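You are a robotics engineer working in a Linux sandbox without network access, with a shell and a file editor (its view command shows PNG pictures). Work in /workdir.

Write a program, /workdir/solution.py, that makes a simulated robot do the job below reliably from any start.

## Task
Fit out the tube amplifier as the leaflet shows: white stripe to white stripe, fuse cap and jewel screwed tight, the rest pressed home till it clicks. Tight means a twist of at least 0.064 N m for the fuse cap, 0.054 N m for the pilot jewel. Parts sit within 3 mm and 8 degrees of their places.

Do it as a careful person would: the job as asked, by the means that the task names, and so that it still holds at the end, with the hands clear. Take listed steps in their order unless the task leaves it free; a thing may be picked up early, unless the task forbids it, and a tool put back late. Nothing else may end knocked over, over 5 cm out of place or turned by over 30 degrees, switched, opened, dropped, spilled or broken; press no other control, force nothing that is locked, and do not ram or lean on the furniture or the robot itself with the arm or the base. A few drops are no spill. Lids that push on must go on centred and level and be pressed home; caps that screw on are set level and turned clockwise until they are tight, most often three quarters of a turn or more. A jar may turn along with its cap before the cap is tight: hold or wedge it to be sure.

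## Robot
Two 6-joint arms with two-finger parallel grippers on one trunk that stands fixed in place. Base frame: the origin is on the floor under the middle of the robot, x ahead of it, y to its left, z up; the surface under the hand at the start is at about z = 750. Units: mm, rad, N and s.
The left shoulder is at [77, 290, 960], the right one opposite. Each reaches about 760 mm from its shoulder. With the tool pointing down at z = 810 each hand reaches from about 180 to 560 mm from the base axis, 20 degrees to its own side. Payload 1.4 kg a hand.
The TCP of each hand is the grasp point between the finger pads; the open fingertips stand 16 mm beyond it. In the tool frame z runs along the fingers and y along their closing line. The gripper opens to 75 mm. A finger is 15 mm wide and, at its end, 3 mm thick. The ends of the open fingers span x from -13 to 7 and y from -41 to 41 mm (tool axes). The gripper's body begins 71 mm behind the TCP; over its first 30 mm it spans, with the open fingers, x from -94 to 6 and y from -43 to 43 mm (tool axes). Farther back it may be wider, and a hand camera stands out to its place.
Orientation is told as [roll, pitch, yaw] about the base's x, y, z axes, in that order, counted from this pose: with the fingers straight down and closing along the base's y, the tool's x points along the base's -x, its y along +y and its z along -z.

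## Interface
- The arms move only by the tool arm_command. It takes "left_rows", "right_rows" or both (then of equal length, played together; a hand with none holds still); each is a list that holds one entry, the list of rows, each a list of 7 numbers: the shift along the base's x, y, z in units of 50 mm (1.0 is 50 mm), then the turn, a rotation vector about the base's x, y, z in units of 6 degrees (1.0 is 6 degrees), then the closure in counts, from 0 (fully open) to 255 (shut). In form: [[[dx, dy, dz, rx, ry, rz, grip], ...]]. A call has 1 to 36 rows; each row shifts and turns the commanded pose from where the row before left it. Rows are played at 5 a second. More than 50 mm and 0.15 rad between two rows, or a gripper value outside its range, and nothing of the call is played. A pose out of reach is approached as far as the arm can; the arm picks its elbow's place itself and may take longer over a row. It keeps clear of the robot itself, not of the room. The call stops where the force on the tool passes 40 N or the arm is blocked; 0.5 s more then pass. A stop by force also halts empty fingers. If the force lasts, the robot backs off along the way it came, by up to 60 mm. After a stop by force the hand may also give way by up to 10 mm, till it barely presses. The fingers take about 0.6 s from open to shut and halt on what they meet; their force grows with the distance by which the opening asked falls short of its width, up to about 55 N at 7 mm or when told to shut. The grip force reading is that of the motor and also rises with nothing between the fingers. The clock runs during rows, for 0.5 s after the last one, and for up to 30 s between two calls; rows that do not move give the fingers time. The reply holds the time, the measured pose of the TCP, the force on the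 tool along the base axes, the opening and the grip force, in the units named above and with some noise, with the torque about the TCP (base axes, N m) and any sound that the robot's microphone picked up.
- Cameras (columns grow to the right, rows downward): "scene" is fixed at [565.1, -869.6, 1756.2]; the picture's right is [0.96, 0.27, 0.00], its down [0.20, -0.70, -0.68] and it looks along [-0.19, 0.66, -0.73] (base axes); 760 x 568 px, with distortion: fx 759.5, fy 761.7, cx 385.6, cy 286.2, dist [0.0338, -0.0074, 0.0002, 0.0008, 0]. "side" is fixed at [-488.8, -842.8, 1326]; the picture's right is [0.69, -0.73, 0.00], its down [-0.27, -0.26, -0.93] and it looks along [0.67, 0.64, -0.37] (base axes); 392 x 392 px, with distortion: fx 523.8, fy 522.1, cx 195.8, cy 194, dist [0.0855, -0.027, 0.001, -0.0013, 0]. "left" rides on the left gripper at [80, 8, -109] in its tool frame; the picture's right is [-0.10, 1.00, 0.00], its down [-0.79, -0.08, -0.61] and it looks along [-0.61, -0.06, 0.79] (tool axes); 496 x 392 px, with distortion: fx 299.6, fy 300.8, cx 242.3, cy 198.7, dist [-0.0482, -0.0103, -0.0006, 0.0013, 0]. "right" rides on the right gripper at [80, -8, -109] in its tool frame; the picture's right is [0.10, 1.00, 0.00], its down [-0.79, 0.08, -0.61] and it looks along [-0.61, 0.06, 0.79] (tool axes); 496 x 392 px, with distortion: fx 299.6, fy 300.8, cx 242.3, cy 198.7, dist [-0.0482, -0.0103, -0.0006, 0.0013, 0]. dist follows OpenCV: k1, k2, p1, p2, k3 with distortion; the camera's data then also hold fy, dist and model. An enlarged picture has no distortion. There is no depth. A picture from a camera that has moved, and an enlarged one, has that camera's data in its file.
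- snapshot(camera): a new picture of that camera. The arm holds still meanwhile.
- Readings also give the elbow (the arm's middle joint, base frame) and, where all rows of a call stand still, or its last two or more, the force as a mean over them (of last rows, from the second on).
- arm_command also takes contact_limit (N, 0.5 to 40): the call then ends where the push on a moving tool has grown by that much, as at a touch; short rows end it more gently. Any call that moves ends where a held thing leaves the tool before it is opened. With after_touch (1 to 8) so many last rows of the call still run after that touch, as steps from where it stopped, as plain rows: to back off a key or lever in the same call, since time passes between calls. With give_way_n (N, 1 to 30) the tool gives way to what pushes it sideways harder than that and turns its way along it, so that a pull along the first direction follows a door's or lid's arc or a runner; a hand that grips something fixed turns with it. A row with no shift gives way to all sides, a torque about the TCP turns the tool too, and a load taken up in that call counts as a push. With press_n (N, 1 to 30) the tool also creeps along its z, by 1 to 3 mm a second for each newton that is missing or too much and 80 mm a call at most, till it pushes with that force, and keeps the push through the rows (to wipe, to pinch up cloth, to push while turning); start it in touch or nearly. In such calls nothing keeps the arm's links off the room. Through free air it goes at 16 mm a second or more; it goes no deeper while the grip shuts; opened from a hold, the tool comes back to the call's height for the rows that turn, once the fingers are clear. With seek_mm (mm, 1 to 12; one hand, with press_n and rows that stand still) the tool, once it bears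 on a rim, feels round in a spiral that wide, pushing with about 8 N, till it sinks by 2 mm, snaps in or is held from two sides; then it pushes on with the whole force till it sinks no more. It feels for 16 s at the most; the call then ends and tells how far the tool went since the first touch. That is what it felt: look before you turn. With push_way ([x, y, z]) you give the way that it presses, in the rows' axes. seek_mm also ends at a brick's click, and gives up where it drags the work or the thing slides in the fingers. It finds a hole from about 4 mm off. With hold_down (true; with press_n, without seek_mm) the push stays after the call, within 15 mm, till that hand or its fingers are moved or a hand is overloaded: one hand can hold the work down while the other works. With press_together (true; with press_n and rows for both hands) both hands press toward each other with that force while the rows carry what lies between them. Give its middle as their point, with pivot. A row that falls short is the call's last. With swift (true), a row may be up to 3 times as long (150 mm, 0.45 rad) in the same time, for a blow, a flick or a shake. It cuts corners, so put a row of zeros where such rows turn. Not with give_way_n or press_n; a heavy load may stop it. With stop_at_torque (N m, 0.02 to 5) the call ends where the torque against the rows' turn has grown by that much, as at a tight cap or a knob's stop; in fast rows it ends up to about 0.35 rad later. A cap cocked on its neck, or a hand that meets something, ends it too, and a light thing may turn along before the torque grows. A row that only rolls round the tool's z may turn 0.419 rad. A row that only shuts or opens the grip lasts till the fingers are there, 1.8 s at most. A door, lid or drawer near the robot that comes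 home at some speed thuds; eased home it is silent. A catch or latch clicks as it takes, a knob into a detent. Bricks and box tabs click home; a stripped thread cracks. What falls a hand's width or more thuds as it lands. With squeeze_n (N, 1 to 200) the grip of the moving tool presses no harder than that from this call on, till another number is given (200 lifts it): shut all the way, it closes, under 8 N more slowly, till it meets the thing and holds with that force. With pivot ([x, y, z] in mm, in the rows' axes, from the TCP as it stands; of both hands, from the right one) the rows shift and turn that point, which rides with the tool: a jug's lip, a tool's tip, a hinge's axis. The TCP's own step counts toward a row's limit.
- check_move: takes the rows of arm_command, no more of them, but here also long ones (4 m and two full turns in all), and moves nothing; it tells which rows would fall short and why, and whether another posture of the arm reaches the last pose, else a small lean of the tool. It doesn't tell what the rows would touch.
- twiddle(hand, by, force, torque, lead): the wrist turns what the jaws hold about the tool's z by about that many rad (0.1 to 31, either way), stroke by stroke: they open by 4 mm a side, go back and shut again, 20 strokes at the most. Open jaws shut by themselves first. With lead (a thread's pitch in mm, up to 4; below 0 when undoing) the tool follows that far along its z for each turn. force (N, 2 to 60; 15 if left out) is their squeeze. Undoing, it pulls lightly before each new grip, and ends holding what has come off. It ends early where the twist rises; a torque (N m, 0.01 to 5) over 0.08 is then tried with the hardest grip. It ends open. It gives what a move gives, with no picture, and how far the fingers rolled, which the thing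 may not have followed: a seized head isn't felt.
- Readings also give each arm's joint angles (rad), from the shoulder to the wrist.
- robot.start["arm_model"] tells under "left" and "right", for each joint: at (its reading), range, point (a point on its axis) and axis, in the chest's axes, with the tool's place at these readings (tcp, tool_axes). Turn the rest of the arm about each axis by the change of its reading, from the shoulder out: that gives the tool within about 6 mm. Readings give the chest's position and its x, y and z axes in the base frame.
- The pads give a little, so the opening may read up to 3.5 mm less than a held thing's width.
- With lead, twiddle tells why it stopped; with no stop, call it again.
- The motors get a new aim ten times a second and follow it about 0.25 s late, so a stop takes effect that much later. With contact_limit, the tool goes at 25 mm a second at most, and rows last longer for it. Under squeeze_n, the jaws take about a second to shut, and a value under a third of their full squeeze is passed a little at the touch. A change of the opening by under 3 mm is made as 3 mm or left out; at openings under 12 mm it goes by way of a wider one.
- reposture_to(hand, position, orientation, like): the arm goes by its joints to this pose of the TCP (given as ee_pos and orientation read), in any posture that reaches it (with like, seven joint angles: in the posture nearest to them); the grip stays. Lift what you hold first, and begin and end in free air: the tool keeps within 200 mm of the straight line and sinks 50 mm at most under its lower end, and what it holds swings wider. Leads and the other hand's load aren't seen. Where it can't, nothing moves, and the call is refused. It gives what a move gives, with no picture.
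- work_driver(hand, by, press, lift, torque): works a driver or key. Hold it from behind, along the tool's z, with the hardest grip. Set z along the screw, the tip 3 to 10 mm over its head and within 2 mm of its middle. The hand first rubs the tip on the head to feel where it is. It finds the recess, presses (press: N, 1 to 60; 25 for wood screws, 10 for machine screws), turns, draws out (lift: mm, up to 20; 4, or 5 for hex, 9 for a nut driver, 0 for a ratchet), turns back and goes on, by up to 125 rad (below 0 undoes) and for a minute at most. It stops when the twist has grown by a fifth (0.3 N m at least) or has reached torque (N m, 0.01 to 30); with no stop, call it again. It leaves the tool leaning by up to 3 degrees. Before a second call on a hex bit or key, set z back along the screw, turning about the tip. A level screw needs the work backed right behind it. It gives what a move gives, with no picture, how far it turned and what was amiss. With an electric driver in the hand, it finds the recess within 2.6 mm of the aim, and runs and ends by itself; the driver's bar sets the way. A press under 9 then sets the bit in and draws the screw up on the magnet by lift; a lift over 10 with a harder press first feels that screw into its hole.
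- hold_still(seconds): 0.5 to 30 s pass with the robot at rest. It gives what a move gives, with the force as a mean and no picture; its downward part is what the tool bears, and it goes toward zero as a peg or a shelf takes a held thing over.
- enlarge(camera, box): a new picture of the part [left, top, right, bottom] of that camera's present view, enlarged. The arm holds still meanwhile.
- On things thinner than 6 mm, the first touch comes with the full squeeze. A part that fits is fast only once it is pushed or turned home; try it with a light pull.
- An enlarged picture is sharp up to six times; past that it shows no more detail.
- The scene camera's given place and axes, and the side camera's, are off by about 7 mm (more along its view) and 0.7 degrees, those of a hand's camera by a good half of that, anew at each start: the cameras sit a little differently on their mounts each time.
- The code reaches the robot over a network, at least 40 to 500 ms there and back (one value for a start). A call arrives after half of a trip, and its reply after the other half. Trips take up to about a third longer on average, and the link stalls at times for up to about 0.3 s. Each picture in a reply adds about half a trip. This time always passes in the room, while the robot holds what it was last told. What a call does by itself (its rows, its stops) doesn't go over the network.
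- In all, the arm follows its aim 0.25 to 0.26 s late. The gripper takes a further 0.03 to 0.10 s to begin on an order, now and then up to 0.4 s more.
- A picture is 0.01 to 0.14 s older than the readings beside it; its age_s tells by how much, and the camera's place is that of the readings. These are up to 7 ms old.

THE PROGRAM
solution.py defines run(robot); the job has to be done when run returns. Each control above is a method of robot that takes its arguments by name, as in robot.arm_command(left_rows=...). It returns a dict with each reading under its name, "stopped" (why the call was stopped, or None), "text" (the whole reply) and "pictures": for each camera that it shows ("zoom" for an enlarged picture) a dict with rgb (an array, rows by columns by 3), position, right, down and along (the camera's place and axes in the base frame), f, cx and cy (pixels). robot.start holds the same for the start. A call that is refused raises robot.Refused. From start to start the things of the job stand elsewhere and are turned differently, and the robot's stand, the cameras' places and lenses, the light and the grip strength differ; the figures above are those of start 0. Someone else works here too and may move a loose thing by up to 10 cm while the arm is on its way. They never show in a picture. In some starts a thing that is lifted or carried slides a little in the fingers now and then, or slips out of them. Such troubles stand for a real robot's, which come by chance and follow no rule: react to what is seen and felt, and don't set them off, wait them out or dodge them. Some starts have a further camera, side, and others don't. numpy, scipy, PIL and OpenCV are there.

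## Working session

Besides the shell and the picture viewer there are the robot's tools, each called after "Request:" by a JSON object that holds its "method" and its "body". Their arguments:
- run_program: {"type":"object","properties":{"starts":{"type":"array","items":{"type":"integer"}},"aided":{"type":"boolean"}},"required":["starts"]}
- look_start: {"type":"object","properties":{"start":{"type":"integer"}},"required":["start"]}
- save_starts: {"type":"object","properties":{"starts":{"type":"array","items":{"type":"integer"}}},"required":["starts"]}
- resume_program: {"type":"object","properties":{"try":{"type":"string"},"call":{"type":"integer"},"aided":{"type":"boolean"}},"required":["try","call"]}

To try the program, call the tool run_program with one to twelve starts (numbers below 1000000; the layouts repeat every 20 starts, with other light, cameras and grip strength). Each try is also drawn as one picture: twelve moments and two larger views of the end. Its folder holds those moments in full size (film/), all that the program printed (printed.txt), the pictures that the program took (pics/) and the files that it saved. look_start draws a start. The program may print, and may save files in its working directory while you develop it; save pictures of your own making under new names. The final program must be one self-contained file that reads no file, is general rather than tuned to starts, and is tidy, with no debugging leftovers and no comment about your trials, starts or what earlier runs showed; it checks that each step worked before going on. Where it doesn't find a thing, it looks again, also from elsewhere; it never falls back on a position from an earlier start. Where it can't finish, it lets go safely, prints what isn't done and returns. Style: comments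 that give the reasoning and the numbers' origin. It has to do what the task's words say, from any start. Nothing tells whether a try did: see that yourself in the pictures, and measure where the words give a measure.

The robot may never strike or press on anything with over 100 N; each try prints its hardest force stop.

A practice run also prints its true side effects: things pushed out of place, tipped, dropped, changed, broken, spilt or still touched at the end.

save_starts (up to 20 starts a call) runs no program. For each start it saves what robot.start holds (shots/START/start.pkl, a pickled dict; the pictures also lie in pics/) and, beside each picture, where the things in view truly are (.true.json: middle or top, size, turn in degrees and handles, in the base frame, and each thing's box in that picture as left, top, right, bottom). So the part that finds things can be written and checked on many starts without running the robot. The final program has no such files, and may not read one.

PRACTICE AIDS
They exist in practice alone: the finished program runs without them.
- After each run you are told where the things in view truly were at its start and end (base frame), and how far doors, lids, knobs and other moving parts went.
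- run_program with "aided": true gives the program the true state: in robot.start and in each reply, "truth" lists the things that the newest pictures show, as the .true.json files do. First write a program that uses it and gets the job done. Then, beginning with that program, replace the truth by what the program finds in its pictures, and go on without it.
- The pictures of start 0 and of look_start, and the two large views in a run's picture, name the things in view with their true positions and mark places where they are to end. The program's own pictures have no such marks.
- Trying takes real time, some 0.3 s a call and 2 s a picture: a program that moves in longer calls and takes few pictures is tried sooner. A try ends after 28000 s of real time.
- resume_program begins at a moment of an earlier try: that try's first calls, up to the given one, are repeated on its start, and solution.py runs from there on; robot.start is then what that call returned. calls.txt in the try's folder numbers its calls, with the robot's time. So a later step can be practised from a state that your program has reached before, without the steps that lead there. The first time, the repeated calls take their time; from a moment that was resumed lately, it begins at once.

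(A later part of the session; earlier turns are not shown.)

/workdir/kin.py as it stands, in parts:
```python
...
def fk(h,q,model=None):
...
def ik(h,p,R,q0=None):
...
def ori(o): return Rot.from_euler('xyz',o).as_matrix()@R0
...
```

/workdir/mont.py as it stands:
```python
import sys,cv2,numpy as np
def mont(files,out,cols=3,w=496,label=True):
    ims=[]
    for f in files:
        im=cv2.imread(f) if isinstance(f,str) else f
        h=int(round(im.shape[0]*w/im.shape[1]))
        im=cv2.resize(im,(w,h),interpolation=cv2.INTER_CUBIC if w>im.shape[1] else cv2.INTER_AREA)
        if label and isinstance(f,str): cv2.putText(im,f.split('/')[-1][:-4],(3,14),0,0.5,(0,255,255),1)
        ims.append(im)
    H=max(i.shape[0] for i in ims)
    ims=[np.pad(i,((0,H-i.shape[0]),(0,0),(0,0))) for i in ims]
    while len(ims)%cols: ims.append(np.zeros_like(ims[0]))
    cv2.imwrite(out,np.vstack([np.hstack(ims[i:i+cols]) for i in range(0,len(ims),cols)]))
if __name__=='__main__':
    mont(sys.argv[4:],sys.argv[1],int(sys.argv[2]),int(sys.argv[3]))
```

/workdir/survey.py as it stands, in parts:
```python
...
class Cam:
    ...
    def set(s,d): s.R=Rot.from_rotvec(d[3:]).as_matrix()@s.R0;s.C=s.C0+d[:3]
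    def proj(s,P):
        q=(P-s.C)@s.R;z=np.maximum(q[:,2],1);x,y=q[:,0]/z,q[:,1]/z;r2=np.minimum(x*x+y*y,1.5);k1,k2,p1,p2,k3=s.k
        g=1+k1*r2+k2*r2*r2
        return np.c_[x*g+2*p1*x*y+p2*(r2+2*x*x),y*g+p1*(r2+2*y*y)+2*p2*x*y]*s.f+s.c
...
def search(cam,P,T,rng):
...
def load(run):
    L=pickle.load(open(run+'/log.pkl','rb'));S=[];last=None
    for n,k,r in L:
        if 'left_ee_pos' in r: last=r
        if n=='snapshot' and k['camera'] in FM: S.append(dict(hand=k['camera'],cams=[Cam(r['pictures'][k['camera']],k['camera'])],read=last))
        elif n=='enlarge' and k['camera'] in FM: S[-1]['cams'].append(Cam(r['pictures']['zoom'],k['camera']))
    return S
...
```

View /workdir/tmp/a.png

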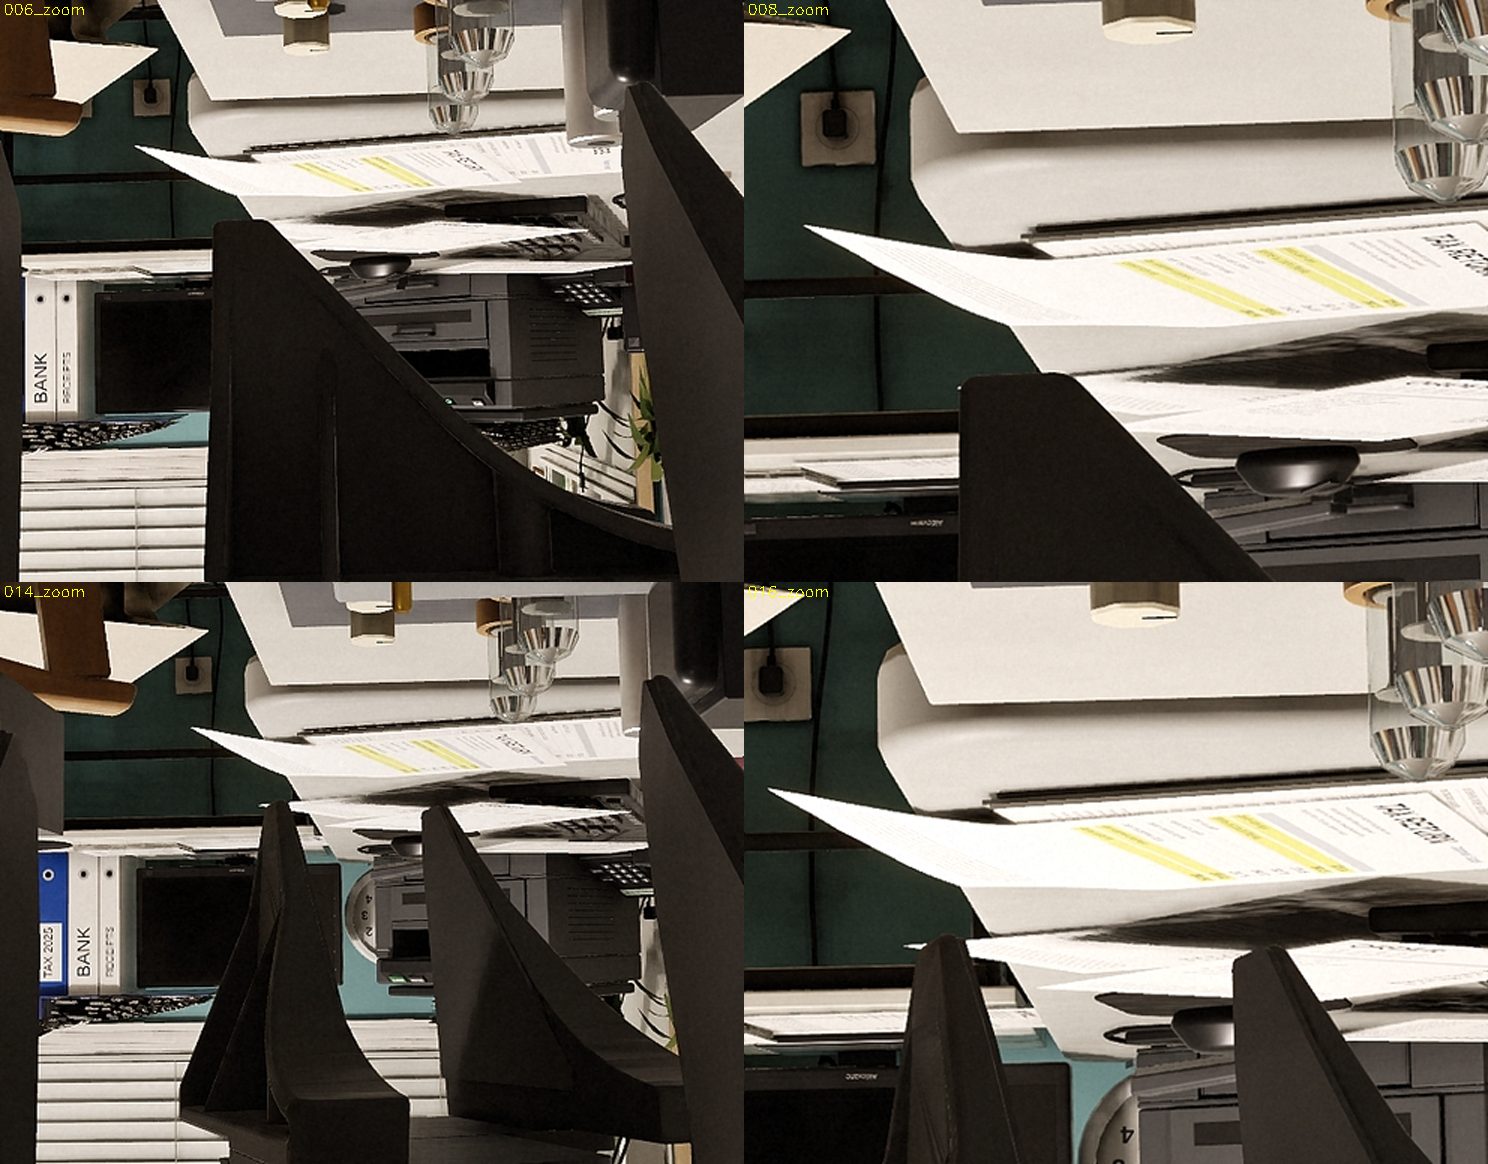

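```bash
cd /workdir; cat > t.py <<'EOF'
from kin import *
import kin
np.set_printoptions(precision=1,suppress=True,linewidth=170)
s10=pickle.load(open('shots/10/start.pkl','rb'));kin.st=s10
L=pickle.load(open('runs/004_start10/log.pkl','rb'))
h='right'
p=np.array(s10[h+'_ee_pos']);R=ori(s10[h+'_orientation']);q=np.array(s10[h+'_joint angles'])
def jac(q):
    p0,R0=fk(h,q);J=[]
    for j in (0,1,3,4,5,6):
        qq=q.copy();qq[j]+=1e-5;p1,R1=fk(h,qq);J.append(np.r_[(p1-p0)/1e3,Rot.from_matrix(R1@R0.T).as_rotvec()]/1e-5)
    return np.array(J).T
for n,k,r in L:
    if n!='arm_command' or h+'_rows' not in k: continue
    for row in k[h+'_rows'][0]:
        p=p+50*np.array(row[:3]);R=Rot.from_rotvec(np.radians(6)*np.array(row[3:6])).as_matrix()@R
    qm=np.array(r[h+'_joint angles']);qc,e=ik(h,p,R,qm);qr,e2=ik(h,np.array(r[h+'_ee_pos']),ori(r[h+'_orientation']),qm)
    tau=jac(qm).T@np.r_[r[h+'_force'],r[h+'_wrist_torque']]
    i=[0,1,3,4,5,6]
    print(np.round(p-r[h+'_ee_pos'],1),'qc-q',((qc-qr)*1000)[i],'q',(qr[i]*1000)%100,'tau',np.round(tau[:4]*10,1))
EOF
python3 t.py
```

```text
[ 1.2 -0.4 -1.5] qc-q [ -1.3  10.7 -10.8   6.    2.6   0.7] q [82.4 44.7 62.5 29.5 70.  80.3] tau [ 3.1  8.9 20.1 15.4]
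[ 0.6  0.  -2.3] qc-q [ 1.2 10.5 -7.5  3.7  4.4 -0.8] q [77.8 55.  49.2 36.6 69.1 81.8] tau [ 1.5 11.2 19.8 13.1]
[ 0.3 -0.9 -2.2] qc-q [ 0.   7.8 -3.4  2.8  5.3 -1.9] q [81.5 57.5 48.7 35.1 69.9 81.4] tau [-3.5 -1.6  4.1  5.4]
[-2.5 10.9  0.5] qc-q [  22.5  225.9 -436.5  252.4    3.7   23. ] q [83.3 30.8 76.2 99.1 71.4 81. ] tau [-0.2 13.3 19.6 16.3]
[-3.6 21.7  4. ] qc-q [  40.1  221.2 -431.9  250.6    0.3   46.3] q [86.7 35.5 71.6  5.7 70.7 84.5] tau [  0.5  -8.9 -11.   -8.9]
[-3.5 31.8  8.4] qc-q [  54.   222.  -441.1  255.5   -5.3   66.2] q [89.7 32.6 80.8  1.4 71.9 87.5] tau [ 0.6  0.6 -4.2 -7. ]
[ 2.1 33.8 10.4] qc-q [ 101.5   69.1 -131.1  120.9   31.7  108. ] q [ 9.8 50.  83.2 36.5 86.6  9.7] tau [  3.3  -4.3 -14.9 -11.2]
[ 4.5 34.5 11. ] qc-q [ 100.2   62.7 -128.6  107.2   27.9  106. ] q [ 9.2 50.4 74.7 32.6 77.7  9.2] tau [2.  3.8 6.8 4. ]
[ 3.4 35.5  9.9] qc-q [ 103.2   63.4 -124.7  107.    29.5  106.8] q [ 5.2 43.  74.9 18.8 70.9  7.2] tau [-0.1 -1.3 -2.8 -1.6]
[ 1.9 37.7  7.3] qc-q [  66.9  195.1 -353.9  233.9    1.2   68. ] q [77.  63.9 23.6 33.1 71.5 78.8] tau [-1.   7.6 19.1 14.1]
[ 1.9 38.4  7. ] qc-q [  67.7  200.1 -364.4  236.8    1.1   72.6] q [81.4 89.2 94.3 60.7 69.2 77.3] tau [-0.1  3.9 11.8  9.3]
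[ 1.6 37.9  6.8] qc-q [  67.1  194.6 -355.   230.4    2.6   76.2] q [83.3 93.1 88.  63.  69.2 79.3] tau [-1.3  4.   8.8  6.1]
[ 1.2 37.7  6.7] qc-q [  67.3  193.3 -352.7  229.5    2.6   76.3] q [82.5 96.8 81.5 65.9 69.2 78.5] tau [-2.   8.1 15.6 10.6]
[ 1.7 37.3  6.6] qc-q [  66.   195.  -355.5  230.6    2.7   73.1] q [83.1 97.5 80.  66.7 69.2 81.1] tau [0.4 2.9 7.2 5.5]
[ 1.3 36.9  6.6] qc-q [  65.8  193.2 -352.7  229.6    2.7   72.8] q [82.8  1.7 72.9 69.6 69.2 80.7] tau [-1.   5.6  9.8  6.4]
[ 1.8 36.8  6.6] qc-q [  64.7  196.3 -358.1  232.7    2.2   71.8] q [83.2  1.  73.8 68.5 69.7 81.1] tau [1.3 0.9 6.3 5.7]
[ 1.7 36.   6.1] qc-q [  62.5  193.3 -351.4  227.3   -0.3   68.5] q [84.8  6.4 62.7 75.9 72.2 83.8] tau [-0.   9.6 25.1 19.5]
[ 1.6 35.9  5.9] qc-q [  62.4  196.  -355.   230.5   -0.5   67.4] q [84.2  6.2 61.9 74.7 72.5 84.2] tau [0.5 1.5 3.1 2.2]
[ 1.8 35.8  6.5] qc-q [  62.   194.3 -355.2  230.2   -0.2   67.1] q [84.  10.3 57.7 77.  72.2 83.9] tau [-1.9  3.9  8.4  6.1]
[ 2.3 35.8  6.4] qc-q [  61.4  196.8 -359.4  231.9   -0.1   66.4] q [84.  10.3 57.4 77.3 72.2 83.9] tau [1.5 3.3 6.5 4.7]
[ 1.2 35.8  6.4] qc-q [  62.8  191.5 -349.8  227.6   -0.2   67.8] q [83.8 10.6 56.8 77.6 72.2 83.8] tau [1.1 1.5 5.4 4.6]
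[ 0.4 35.5  6.3] qc-q [  63.2  186.7 -340.7  223.3   -0.3   68.3] q [84.7 10.6 56.5 77.9 72.2 84.6] tau [ 3.  -0.8  1.3  2. ]
[ 0.3 36.3  7.1] qc-q [  64.7  183.6 -338.5  221.3   -1.    69.7] q [84.5  8.9 62.9 76.  72.8 84.4] tau [ 0.9 -2.6 -4.1 -2.7]
[ 0.2 36.2  7.7] qc-q [  65.3  178.8 -332.6  217.9    0.6   70.3] q [85.2  9.  65.7 75.6 71.1 85.1] tau [ 1.5 -3.1 -5.  -3.1]
[ 0.7 36.3  8.9] qc-q [  64.2  173.8 -329.1  214.6   -1.1   69.3] q [87.5  9.2 70.7 75.1 72.8 87.4] tau [-1.1 -0.9 -5.6 -5.2]
[ 1.7 36.7 10.6] qc-q [  63.8  173.7 -335.6  218.9   -0.9   68.9] q [89.2  4.7 85.5 67.  72.5 89.1] tau [  0.5  -2.6 -10.3  -8.6]
[ 2.2 36.6 10.5] qc-q [  63.5  172.5 -333.   215.9    0.1   68.6] q [90.8  1.3 91.2 66.3 71.3 90.8] tau [-2.7  5.1 13.  10. ]
[ 1.6 36.5 10.2] qc-q [  63.3  170.6 -327.7  213.6   -1.9   68.4] q [92.3 98.7 94.1 65.  73.3 92.2] tau [-3.2 -2.5 -7.7 -6. ]
[ 1.9 37.6 10.2] qc-q [  65.6  174.2 -334.5  215.7   -0.1   70.6] q [91.7 98.6 94.6 65.6 71.3 91.6] tau [-1.  -0.  -0.9 -0.7]
[ 2.3 37.1  9.9] qc-q [  63.   176.8 -337.7  217.4   -2.1   70. ] q [96.  99.5 91.5 66.8 73.2 93.9] tau [0.1 4.  4.4 2. ]
[ 2.6 37.6  9.8] qc-q [  64.   181.4 -345.6  221.7   -0.6   71. ] q [96.7 98.4 92.9 65.3 71.6 94.6] tau [0.4 1.1 2.4 1.5]
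[ 2.5 36.8  8.8] qc-q [  62.3  184.9 -347.3  223.6   -0.7   69.4] q [ 0.  98.5 88.1 66.4 71.5 97.9] tau [-2.3  1.9  5.2  3.9]
[ 2.4 37.7  8.7] qc-q [  64.   188.  -352.5  225.8   -0.8   71. ] q [ 0.1 99.1 86.8 67.2 71.5 98. ] tau [-2.3  5.4  7.9  4.5]
[ 2.  36.7  7.7] qc-q [  62.1  190.8 -353.   227.8   -1.5   69.1] q [ 3.5 99.9 80.6 68.1 72.1  1.5] tau [-2.3  1.6  4.5  3.6]
[ 2.9 36.5  6.8] qc-q [  60.6  198.4 -362.3  232.3   -1.1   67.6] q [ 6.8 96.  83.2 66.6 71.6  4.7] tau [-2.1  2.3  6.4  5. ]
[ 1.7 36.6  6.6] qc-q [  62.1  195.8 -357.6  230.2   -1.2   69.1] q [ 6.9  2.4 71.7 71.8 71.6  4.9] tau [-1.8  8.9 23.4 18.2]
[ 0.7 35.9  6.4] qc-q [  62.   192.6 -350.4  229.2   -2.    69. ] q [ 5.4  1.8 71.3 69.7 72.5  3.3] tau [ -2.4  -4.2 -11.5  -9.2]
[ 1.9 35.6  7.6] qc-q [  60.2  187.9 -347.6  225.4   -1.5   67.2] q [ 5.5  2.9 75.2 70.5 72.1  3.4] tau [ 0.6 -0.8 -3.3 -3.1]
[ 2.  34.9  7.7] qc-q [  59.1  185.4 -343.4  223.6   -1.3   64.2] q [ 4.9  1.7 77.7 69.3 72.1  4.8] tau [-2.7 -3.8 -4.7 -2.3]
[ 2.1 35.2  8.8] qc-q [  60.   179.8 -338.6  220.1   -0.6   65.1] q [ 2.3  3.7 79.5 69.9 71.5  2.3] tau [-1.  -3.9 -4.7 -2.3]
[ 1.6 34.7  8.6] qc-q [  59.5  177.6 -333.3  218.6   -1.6   64.5] q [ 1.2  2.3 80.6 68.5 72.6  1.1] tau [ -2.9  -7.7 -15.9 -11. ]
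[ 3.2 34.6 10. ] qc-q [  57.5  177.  -338.1  220.4   -1.5   62.5] q [ 1.5 99.3 91.8 63.9 72.6  1.5] tau [-1.9 -2.1 -5.4 -4.1]
[ 3.2 33.6 10. ] qc-q [  56.2  171.7 -329.1  215.    -0.2   61.3] q [ 1.1  1.1 89.2 66.3 71.5  1. ] tau [ 0.6 -5.3 -9.  -5.6]
[ 3.5 34.  10. ] qc-q [  56.   171.3 -328.   213.2   -1.8   63. ] q [99.6 98.  94.4 65.3 73.2 97.6] tau [  3.4  -4.4 -11.8  -8.9]
[ 3.7 34.3 11.3] qc-q [  56.5  172.5 -335.3  219.3   -1.8   61.5] q [99.2 96.6 98.  63.2 73.1 99.1] tau [-0.7  2.4 -1.2 -2.9]
[ 3.7 34.4 12.3] qc-q [  56.6  172.7 -339.5  223.3   -1.8   61.7] q [99.  96.4 98.4 63.  73.2 98.9] tau [ 1.  -0.2 -4.6 -4.8]
[ 3.8 34.6 12.6] qc-q [  56.9  174.  -342.8  225.3   -1.8   62. ] q [98.7 95.  97.9 64.9 73.2 98.6] tau [0.6 3.8 2.8 0.5]
[ 3.9 34.4 12.4] qc-q [  57.1  173.5 -341.5  223.4    0.2   62.2] q [98.5 95.4 92.8 70.7 71.2 98.4] tau [0.6 5.5 4.2 0.5]
[ 3.9 35.  12.6] qc-q [  57.7  177.1 -347.9  227.9   -1.    64.7] q [98.  91.7 95.3 70.2 72.4 95.9] tau [-0.7  1.9  0.1 -1.5]
[ 4.1 35.3 12.3] qc-q [  58.1  177.1 -347.1  224.8   -0.7   65.2] q [97.5 91.7 90.5 77.2 72.1 95.4] tau [-2.1  4.8  3.8  0.3]
[ 4.  35.3 13.3] qc-q [  58.2  176.8 -350.5  228.5   -0.7   65.3] q [97.4 92.  89.9 77.4 72.1 95.3] tau [ 2.3  2.8  1.1 -1.1]
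[ 3.5 35.1 12.3] qc-q [  58.1  177.8 -347.7  226.4   -1.8   65.1] q [97.6 91.1 83.1 83.5 73.2 95.5] tau [ 2.6 -1.3 -3.2 -2.8]
[ 2.8 35.5  9.5] qc-q [  58.3  188.2 -353.3  228.5   -5.8   65. ] q [95.2 91.9 70.9 96.  71.3 93.1] tau [2.5 4.8 7.9 4.8]
[ 3.  34.5  7.1] qc-q [  55.3  199.2 -361.6  233.8   -8.1   63.4] q [96.1 92.3 61.   5.6 67.7 92. ] tau [-2.3 -2.9 -5.  -3.2]
[ 2.7 35.7  7.4] qc-q [  59.1  205.4 -374.3  241.6   -6.    64.8] q [90.2 97.7 55.  12.8 59.7 88. ] tau [2.2 0.6 7.4 7.1]
[ 2.4 35.4  7.5] qc-q [  58.4  203.8 -373.4  239.5   -8.1   61.7] q [88.9 11.2 34.9 30.1 56.1 88.5] tau [4.6 2.4 7.2 5.8]
[ 2.1 34.8  7.7] qc-q [  58.6  205.8 -378.8  244.2   -6.    61.4] q [86.6 21.4 20.6 41.  48.2 86. ] tau [ 0.1  2.6 10.5  9.1]
[ 1.3 34.   6.8] qc-q [  57.   203.5 -372.3  238.9   -9.2   59.4] q [86.2 36.2 93.9 62.1 45.7 85.4] tau [ -3.5  -4.5 -14.2 -12.1]
[ 1.5 34.7  6.8] qc-q [  58.6  213.1 -389.5  249.5   -8.2   60.5] q [82.6 39.4 90.2 67.7 39.  81.6] tau [ -0.2  -2.6 -12.6 -11.6]
[ 1.9 35.1  7.3] qc-q [  57.9  210.3 -389.3  243.9  -11.4   57.7] q [81.3 55.4 68.4 89.9 36.5 81.6] tau [ 2.7  7.8 14.1  9.5]
```

```bash
cd /workdir; cat > t.py <<'EOF'
import pickle,numpy as np,cv2
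from scipy.spatial.transform import Rotation as Rot
np.set_printoptions(precision=4,suppress=True,linewidth=170)
from kin import ori
out=[]
for h in ('right','left'):
    acc=[];M=[]
    for s in range(20):
        d=pickle.load(open(f'shots/{s}/start.pkl','rb'));p=d['pictures'][h]
        R=ori(d[h+'_orientation']);Rc=np.array([p['right'],p['down'],p['along']]).T
        M.append(np.r_[R.T@(p['position']-d[h+'_ee_pos']),(R.T@Rc).T.ravel(),p['f'],p['fy'],p['cx'],p['cy'],p['dist']])
        acc.append(p['rgb'].astype(float))
    M=np.array(M);print(M.mean(0));print(M.std(0))
    im=np.median(acc,0).astype(np.uint8)[...,::-1]
    im=cv2.resize((np.sqrt(im/255.)*255).astype(np.uint8),None,fx=2,fy=2,interpolation=cv2.INTER_CUBIC)
    # grid on planes
    m=M.mean(0);C=m[:3];Rc=m[3:12].reshape(3,3).T
    def pr(P):
        uv,_=cv2.projectPoints((np.array(P,float)-C)@Rc,np.zeros(3),np.zeros(3),np.array([[m[12],0,m[14]],[0,m[13],m[15]],[0,0,1]]),m[16:21]);return uv[:,0]*2+.5
    for sg in (1,-1):
        for P,col in (([(6,0,16),(-5,0,16),(-19,0,0),(-39,0,-22),(-58,0,-35),(-86,0,-42)],(0,255,0)),([(6,0,16),(6,3,16),(6,6,5),(6,10,-8),(6,17,-25),(6,28,-42)],(0,0,255)),([(6,0,16),(6,0,-20),(6,0,-42),(6,0,-55)],(255,0,0))):
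            uv=pr([(x,sg*(37.5+y),z) for x,y,z in P]).astype(int)
            cv2.polylines(im,[uv],False,col,1)
            for u in uv: cv2.circle(im,tuple(u),2,col,-1)
    out.append(im[250:])
cv2.imwrite('tmp/a.png',np.vstack(out))
EOF
python3 t.py
```

```text
[  80.3561   -8.0691 -109.0356    0.0978    0.9952    0.       -0.7868    0.0773   -0.6124   -0.6094    0.0598    0.7906  299.6     300.8     242.3     198.7
   -0.0482   -0.0103   -0.0006    0.0013    0.    ]
[0.5591 0.5357 0.1628 0.0014 0.0002 0.0012 0.0008 0.0014 0.0011 0.0011 0.0012 0.0008 0.     0.     0.     0.     0.     0.     0.     0.     0.    ]
[  79.7853    7.8472 -109.5949   -0.0972    0.9952   -0.       -0.7869   -0.0769   -0.6122   -0.6094   -0.0594    0.7907  299.6     300.8     242.3     198.7
   -0.0482   -0.0103   -0.0006    0.0013    0.    ]
[0.7882 0.3161 0.8333 0.0012 0.0001 0.0011 0.0007 0.0011 0.0009 0.0008 0.0012 0.0007 0.     0.     0.     0.     0.     0.     0.     0.     0.    ]
```

View /workdir/tmp/a.png

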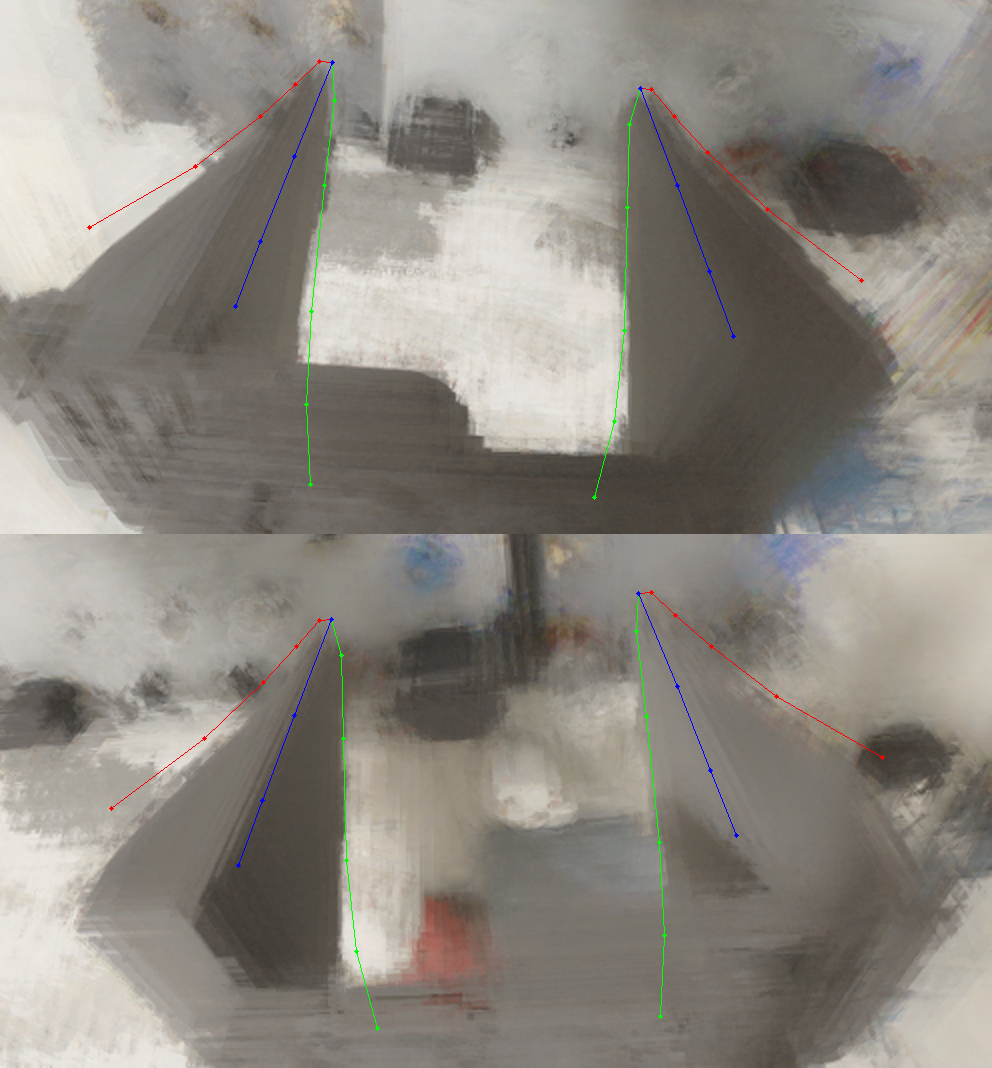

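```bash
cd /workdir; cat > fing.py <<'EOF'
import pickle,numpy as np,cv2
from survey import Cam,search
from scipy.spatial.transform import Rotation as Rot
np.set_printoptions(precision=2,suppress=True,linewidth=170)
def nominal(p,h):
    s=1 if h=='left' else -1
    q=dict(p);q['position']=[80,8*s,-109.2];q['right']=[-.0975*s,.9952,0];q['down']=[-.7868,-.0771*s,-.6123];q['along']=[-.6094,-.0596*s,.7906];return q
G=[]
for s in range(20):
    d=pickle.load(open(f'shots/{s}/start.pkl','rb'))
    for h in ('left','right'): G.append([(Cam(nominal(d['pictures'][h],h)),75.)])
L=pickle.load(open('runs/006_start10/log.pkl','rb'));i0=[i for i,l in enumerate(L) if l[0]=='snapshot'][:10]
for n,i in enumerate(i0):
    h=L[i][1]['camera'];w=L[i-1][2][h+'_opening']
    if w>1: G[20+(h=='right')]+=[(Cam(nominal(L[i][2]['pictures'][h],h)),w),(Cam(nominal(L[i+1][2]['pictures']['zoom'],h)),w)]
# curves: list of control points (x, y, z)
far=np.array([(5.,0,16),(-4,0,16),(-19,0,0),(-39,0,-22),(-55,0,-33)]);out=np.array([(6,3,15.),(6,5.5,5),(6,8.5,-8),(6,14,-25),(6,21,-42)])
X=np.r_[far.ravel(),out.ravel()];X0=X.copy();N=len(X)
def samp(w):
    P=[];T=[];M=[];S=[]
    for sg in (1,-1):
        F=np.diag([1,sg,1.])
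        for o,n,pol in ((0,5,1),(15,5,-1)):
            c=X[o:o+3*n].reshape(-1,3)
            for k in range(n-1):
                m=max(3,int(np.linalg.norm(c[k+1]-c[k])/2))
                for t in (np.arange(m)+.5)/m:
                    P.append(F@(c[k]+t*(c[k+1]-c[k])+[0,w/2,0]));T.append(F@(c[k+1]-c[k]));mm=np.zeros((3,N));mm[:,o+3*k:o+3*k+3]=(1-t)*F;mm[:,o+3*k+3:o+3*k+6]=t*F;M.append(mm);S.append(pol*sg)
    T=np.array(T);return np.array(P),T/np.linalg.norm(T,axis=1)[:,None],np.array(M),np.array(S)
D=np.zeros((len(G),6))
for i,g in enumerate(G):
    cam=g[0][0];P,T,M,S=samp(75);gray=cam.im.mean(2);best=None
    uv=cam.proj(P);t=cam.proj(P+.1*T)-uv;n=np.c_[-t[:,1],t[:,0]]/np.linalg.norm(t,axis=1)[:,None]*S[:,None]
    for dx in range(-9,10):
        for dy in range(-9,10):
            cam.set(np.array([dx,dy,0,0,0,0.]));uv=cam.proj(P);a=np.clip((uv+2*n).round().astype(int),0,[495,391]);b=np.clip((uv-2*n).round().astype(int),0,[495,391])
            sc=np.clip(gray[a[:,1],a[:,0]]-gray[b[:,1],b[:,0]],-2,2).sum()
            if best is None or sc>best[0]: best=(sc,dx,dy)
    D[i,:2]=best[1:]
print(D[:,:2].T)
for rng in [8]*5+[5]*8+[3]*15:
    H=np.zeros((N+6*len(G),)*2);gg=np.zeros(len(H));rr=[]
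    for i,g in enumerate(G):
        for cam,w in g:
            cam.set(D[i]);P,T,M,S=samp(w);uv=cam.proj(P);ok=(uv>4).all(1)&(uv<[490,384]).all(1);P,T,M=P[ok],T[ok],M[ok]
            uv,n,off,mag=search(cam,P,T,rng)
            J3=np.stack([((cam.proj(P+.01*e)-uv)*n).sum(1)/.01 for e in np.eye(3)],1)
            J=np.c_[np.einsum('ij,ijk->ik',J3,M),-J3,-np.cross(P-cam.C,J3)];wt=4*np.clip((mag-.25)/.6,0,1)/(1+(off/(.3*rng))**2)
            idx=np.r_[np.arange(N),N+6*i+np.arange(6)];H[np.ix_(idx,idx)]+=J.T@(wt[:,None]*J);gg[idx]+=J.T@(wt*off);rr+=list(abs(off[mag>.5]))
        pw=np.array([1/9.]*3+[1/.006**2]*3);k=N+6*i+np.arange(6);H[k,k]+=pw;gg[k]-=pw*D[i]
    pw=np.full(N,1.);pw[[2,5,8,11,14,17,20,23,26,29]]=1e4;pw[[15,0]]=1e4;pw[[1,4]]=1e2
    H[np.arange(N),np.arange(N)]+=pw;gg[:N]-=pw*(X-X0)
    x=np.linalg.solve(H,gg);X+=x[:N];D+=x[N:].reshape(-1,6)
print(np.median(rr));print(X.reshape(-1,3));E=np.c_[D[:,:3],np.degrees(D[:,3:])];print(E.mean(0),E.std(0));print(E[:8],E[20:22])
ims=[]
for i,j in ((21,2),(21,6),(20,2),(20,8),(0,0),(3,0)):
    cam,w=G[i][j];cam.set(D[i]);im=cam.p['rgb'][...,::-1].copy()
    for u in cam.proj(samp(w)[0]): cv2.circle(im,tuple(np.round(u*16).astype(int)),10,(0,255,0),-1,cv2.LINE_AA,4)
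    ims.append(im)
from mont import mont;mont(ims,'tmp/a.png',3,496)
EOF
python3 fing.py
```

```text
[[-4.  0.  4. -2. -3.  1. -3. -1. -5.  3. -1.  3.  4.  4.  3.  5.  4.  4.  3.  3.  5.  0.  6.  0.  4.  5. -9.  5. -6. -1.  1.  0.  7.  8.  5. -3.  4. -1.  0. -4.]
 [ 1.  0. -4.  1. -2.  7. -4. -1.  4.  3. -3.  3.  4.  3. -5.  0.  6.  1.  1. -3.  0.  3. -1.  4. -1. -1.  0.  4. -3.  2. -2. -1.  1.  2.  1.  4. -1. -3.  3.  5.]]
0.16622091829776764
[[  5.    -0.34  16.  ]
 [ -5.15  -0.28  16.  ]
 [-19.94   0.06   0.  ]
 [-39.84   1.48 -22.  ]
 [-50.53   2.32 -33.  ]
 [  6.     3.04  15.  ]
 [  6.23   4.73   5.  ]
 [  5.48   7.44  -8.01]
 [  6.32  13.35 -25.  ]
 [  5.72  21.12 -42.  ]]
[ 0.63  0.29 -0.07 -0.12 -0.   -0.09] [3.94 2.64 3.73 0.25 0.34 0.18]
[[-3.11  1.46 -7.32  0.09 -0.19 -0.11]
 [-1.72  0.21  4.59 -0.23  0.21 -0.18]
 [ 4.08 -3.89  1.39  0.11 -0.18 -0.05]
 [-3.41  0.95 -0.29  0.31 -0.04  0.23]
 [-1.25 -1.63  0.77 -0.39 -0.73 -0.11]
 [-0.56  6.13  0.57  0.2  -0.52  0.05]
 [-5.18 -2.83  7.22 -0.48  0.34 -0.1 ]
 [-1.72 -1.83  3.35 -0.34 -0.23  0.14]] [[ 3.14 -0.42  0.02 -0.01  0.38 -0.14]
 [-2.53  4.07  5.47  0.1   0.2  -0.14]]
```

View /workdir/tmp/a.png

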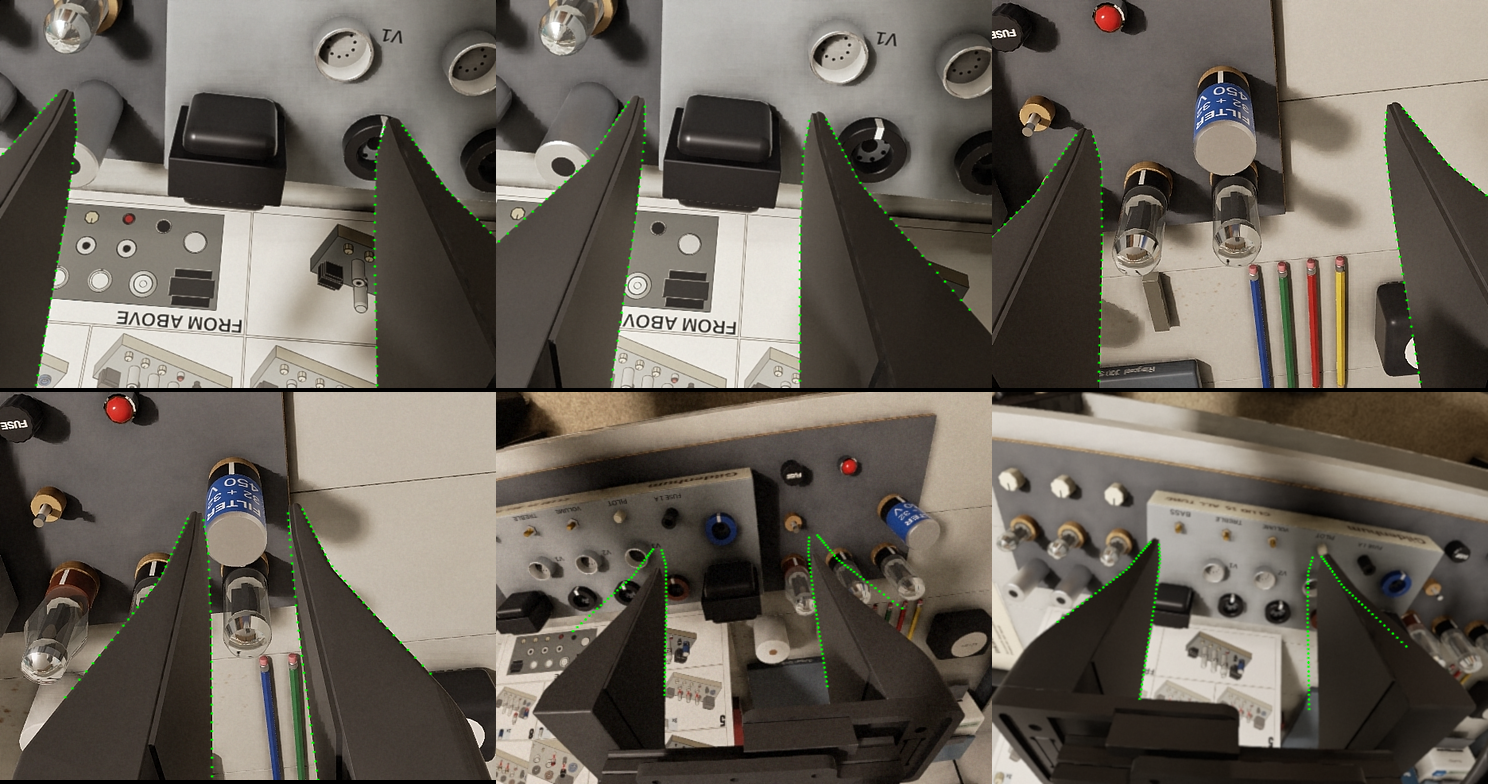

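```bash
cd /workdir; cat > t.py <<'EOF'
from kin import *
import kin
np.set_printoptions(precision=2,suppress=True,linewidth=170)
L=pickle.load(open('runs/005_start10/log.pkl','rb'))
last=None
for n,k,r in L[:32]:
    if 'left_ee_pos' in r:
        last=r; print(n,r['right_ee_pos'],r['right_orientation'],r['right_joint angles'])
    else:
        p=list(r['pictures'].values())[0];R=ori(last['right_orientation']);Rc=np.array([p['right'],p['down'],p['along']]).T
        Rn=np.array([[.0975,.9952,0],[-.7868,.0771,-.6123],[-.6094,.0596,.7906]]).T
        Rt=Rc@Rn.T
        print('    ',n,p['position']-Rt@[80,-8,-109],1000*Rot.from_matrix(Rt@R0).as_euler('xyz'),p['age_s'])
qs=np.array([r['right_joint angles'] for n,k,r in pickle.load(open('runs/004_start10/log.pkl','rb')) if 'left_ee_pos' in r])[12:]
for j in (0,1,3,4,5,6): print(np.unique(qs[:,j]).round(3).tolist())
EOF
python3 t.py
```

```text
arm_command [294.6, -156.4, 1002.5] [0.005, -0.002, 0.002] [0.473, 0.157, 0.0, 1.567, 1.414, 1.566, 0.473]
arm_command [330.0, -295.9, 923.9] [-0.005, -0.003, 0.002] [0.016, 0.18, 0.0, 1.854, 1.105, 1.576, 0.014]
hold_still [329.9, -296.1, 923.9] [-0.005, -0.002, 0.002] [0.016, 0.18, 0.0, 1.854, 1.107, 1.576, 0.014]
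     snapshot [ 328.75 -295.64  923.67] [-5.4  -1.36  0.79] 0.063
     enlarge [ 328.74 -295.64  923.67] [-5.4  -1.29  0.78] 0.078
     enlarge [ 328.74 -295.64  923.65] [-5.37 -1.22  0.69] 0.087
     enlarge [ 328.72 -295.74  923.65] [-5.37 -1.15  0.69] 0.07
arm_command [408.3, -295.7, 897.7] [0.001, 0.0, -0.002] [0.01, 0.497, 0.0, 1.529, 1.114, 1.569, 0.01]
hold_still [409.2, -295.8, 897.5] [0.0, -0.003, 0.0] [0.01, 0.497, 0.0, 1.529, 1.112, 1.571, 0.01]
     snapshot [ 408.22 -295.17  897.87] [ 0.77 -1.97 -0.61] 0.077
     enlarge [ 408.23 -295.17  897.87] [ 0.78 -2.08 -0.66] 0.062
     enlarge [ 408.23 -295.17  897.87] [ 0.78 -2.08 -0.66] 0.081
     enlarge [ 408.23 -295.17  897.87] [ 0.78 -2.08 -0.66] 0.087
arm_command [341.4, -297.0, 898.9] [0.005, -0.337, 0.0] [0.007, -0.056, 0.0, 2.203, 0.656, 1.567, 0.007]
hold_still [340.7, -297.6, 898.4] [0.007, -0.337, -0.002] [0.005, -0.056, 0.0, 2.208, 0.654, 1.566, 0.005]
     snapshot [ 339.65 -297.16  898.22] [   6.8  -335.9    -1.68] 0.074
     enlarge [ 339.65 -297.16  898.21] [   6.79 -335.86   -1.68] 0.073
     enlarge [ 339.65 -297.16  898.21] [   6.79 -335.82   -1.68] 0.079
     enlarge [ 339.65 -297.16  898.11] [   6.79 -335.82   -1.73] 0.074
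arm_command [327.6, -192.4, 910.3] [-0.002, -0.016, -0.004] [0.337, 0.239, 0.0, 1.834, 1.054, 1.578, 0.339]
hold_still [328.5, -191.5, 910.3] [-0.002, -0.014, -0.002] [0.337, 0.244, 0.0, 1.826, 1.058, 1.576, 0.339]
     snapshot [ 327.69 -190.9   910.41] [ -1.24 -12.68  -1.87] 0.077
     enlarge [ 327.69 -190.9   910.41] [ -1.24 -12.68  -1.87] 0.076
     enlarge [ 327.7  -190.88  910.51] [ -1.2  -12.75  -1.84] 0.085
     enlarge [ 327.7  -190.88  910.51] [ -1.19 -12.79  -1.84] 0.091
arm_command [341.4, -90.8, 901.1] [0.005, 0.0, -0.002] [0.569, 0.471, 0.0, 1.553, 1.114, 1.566, 0.571]
hold_still [341.6, -90.3, 901.2] [0.007, -0.002, 0.0] [0.569, 0.471, 0.0, 1.553, 1.112, 1.566, 0.571]
     snapshot [341.01 -89.85 901.06] [ 6.49 -0.01 -0.62] 0.088
     enlarge [341.01 -89.85 901.07] [ 6.5  -0.11 -0.61] 0.087
     enlarge [341.01 -89.84 901.07] [ 6.54 -0.11 -0.58] 0.073
     enlarge [341.02 -89.84 901.07] [ 6.54 -0.15 -0.54] 0.089
arm_command [396.4, -88.0, 899.6] [0.0, 0.005, 0.003] [0.508, 0.679, 0.0, 1.234, 1.234, 1.569, 0.504]
[0.581, 0.583, 0.585, 0.586, 0.588, 0.59, 0.592, 0.595, 0.597, 0.599, 0.6, 0.602, 0.604, 0.606, 0.607]
[0.689, 0.691, 0.693, 0.695, 0.696, 0.698, 0.702, 0.703, 0.705, 0.707, 0.709, 0.712, 0.721, 0.735, 0.74, 0.754]
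[1.169, 1.189, 1.196, 1.222, 1.234, 1.257, 1.26, 1.262, 1.264, 1.265, 1.271, 1.272, 1.276, 1.278, 1.279, 1.281, 1.283, 1.285, 1.286, 1.288, 1.292, 1.293, 1.295, 1.297]
[1.164, 1.166, 1.168, 1.169, 1.171, 1.173, 1.175, 1.176, 1.183, 1.196, 1.204, 1.211, 1.232, 1.241, 1.26, 1.269, 1.288]
[1.536, 1.539, 1.546, 1.548, 1.557, 1.559, 1.567, 1.569, 1.571, 1.573]
[0.579, 0.581, 0.583, 0.585, 0.586, 0.588, 0.592, 0.593, 0.595, 0.597, 0.599, 0.6, 0.602, 0.604]
```

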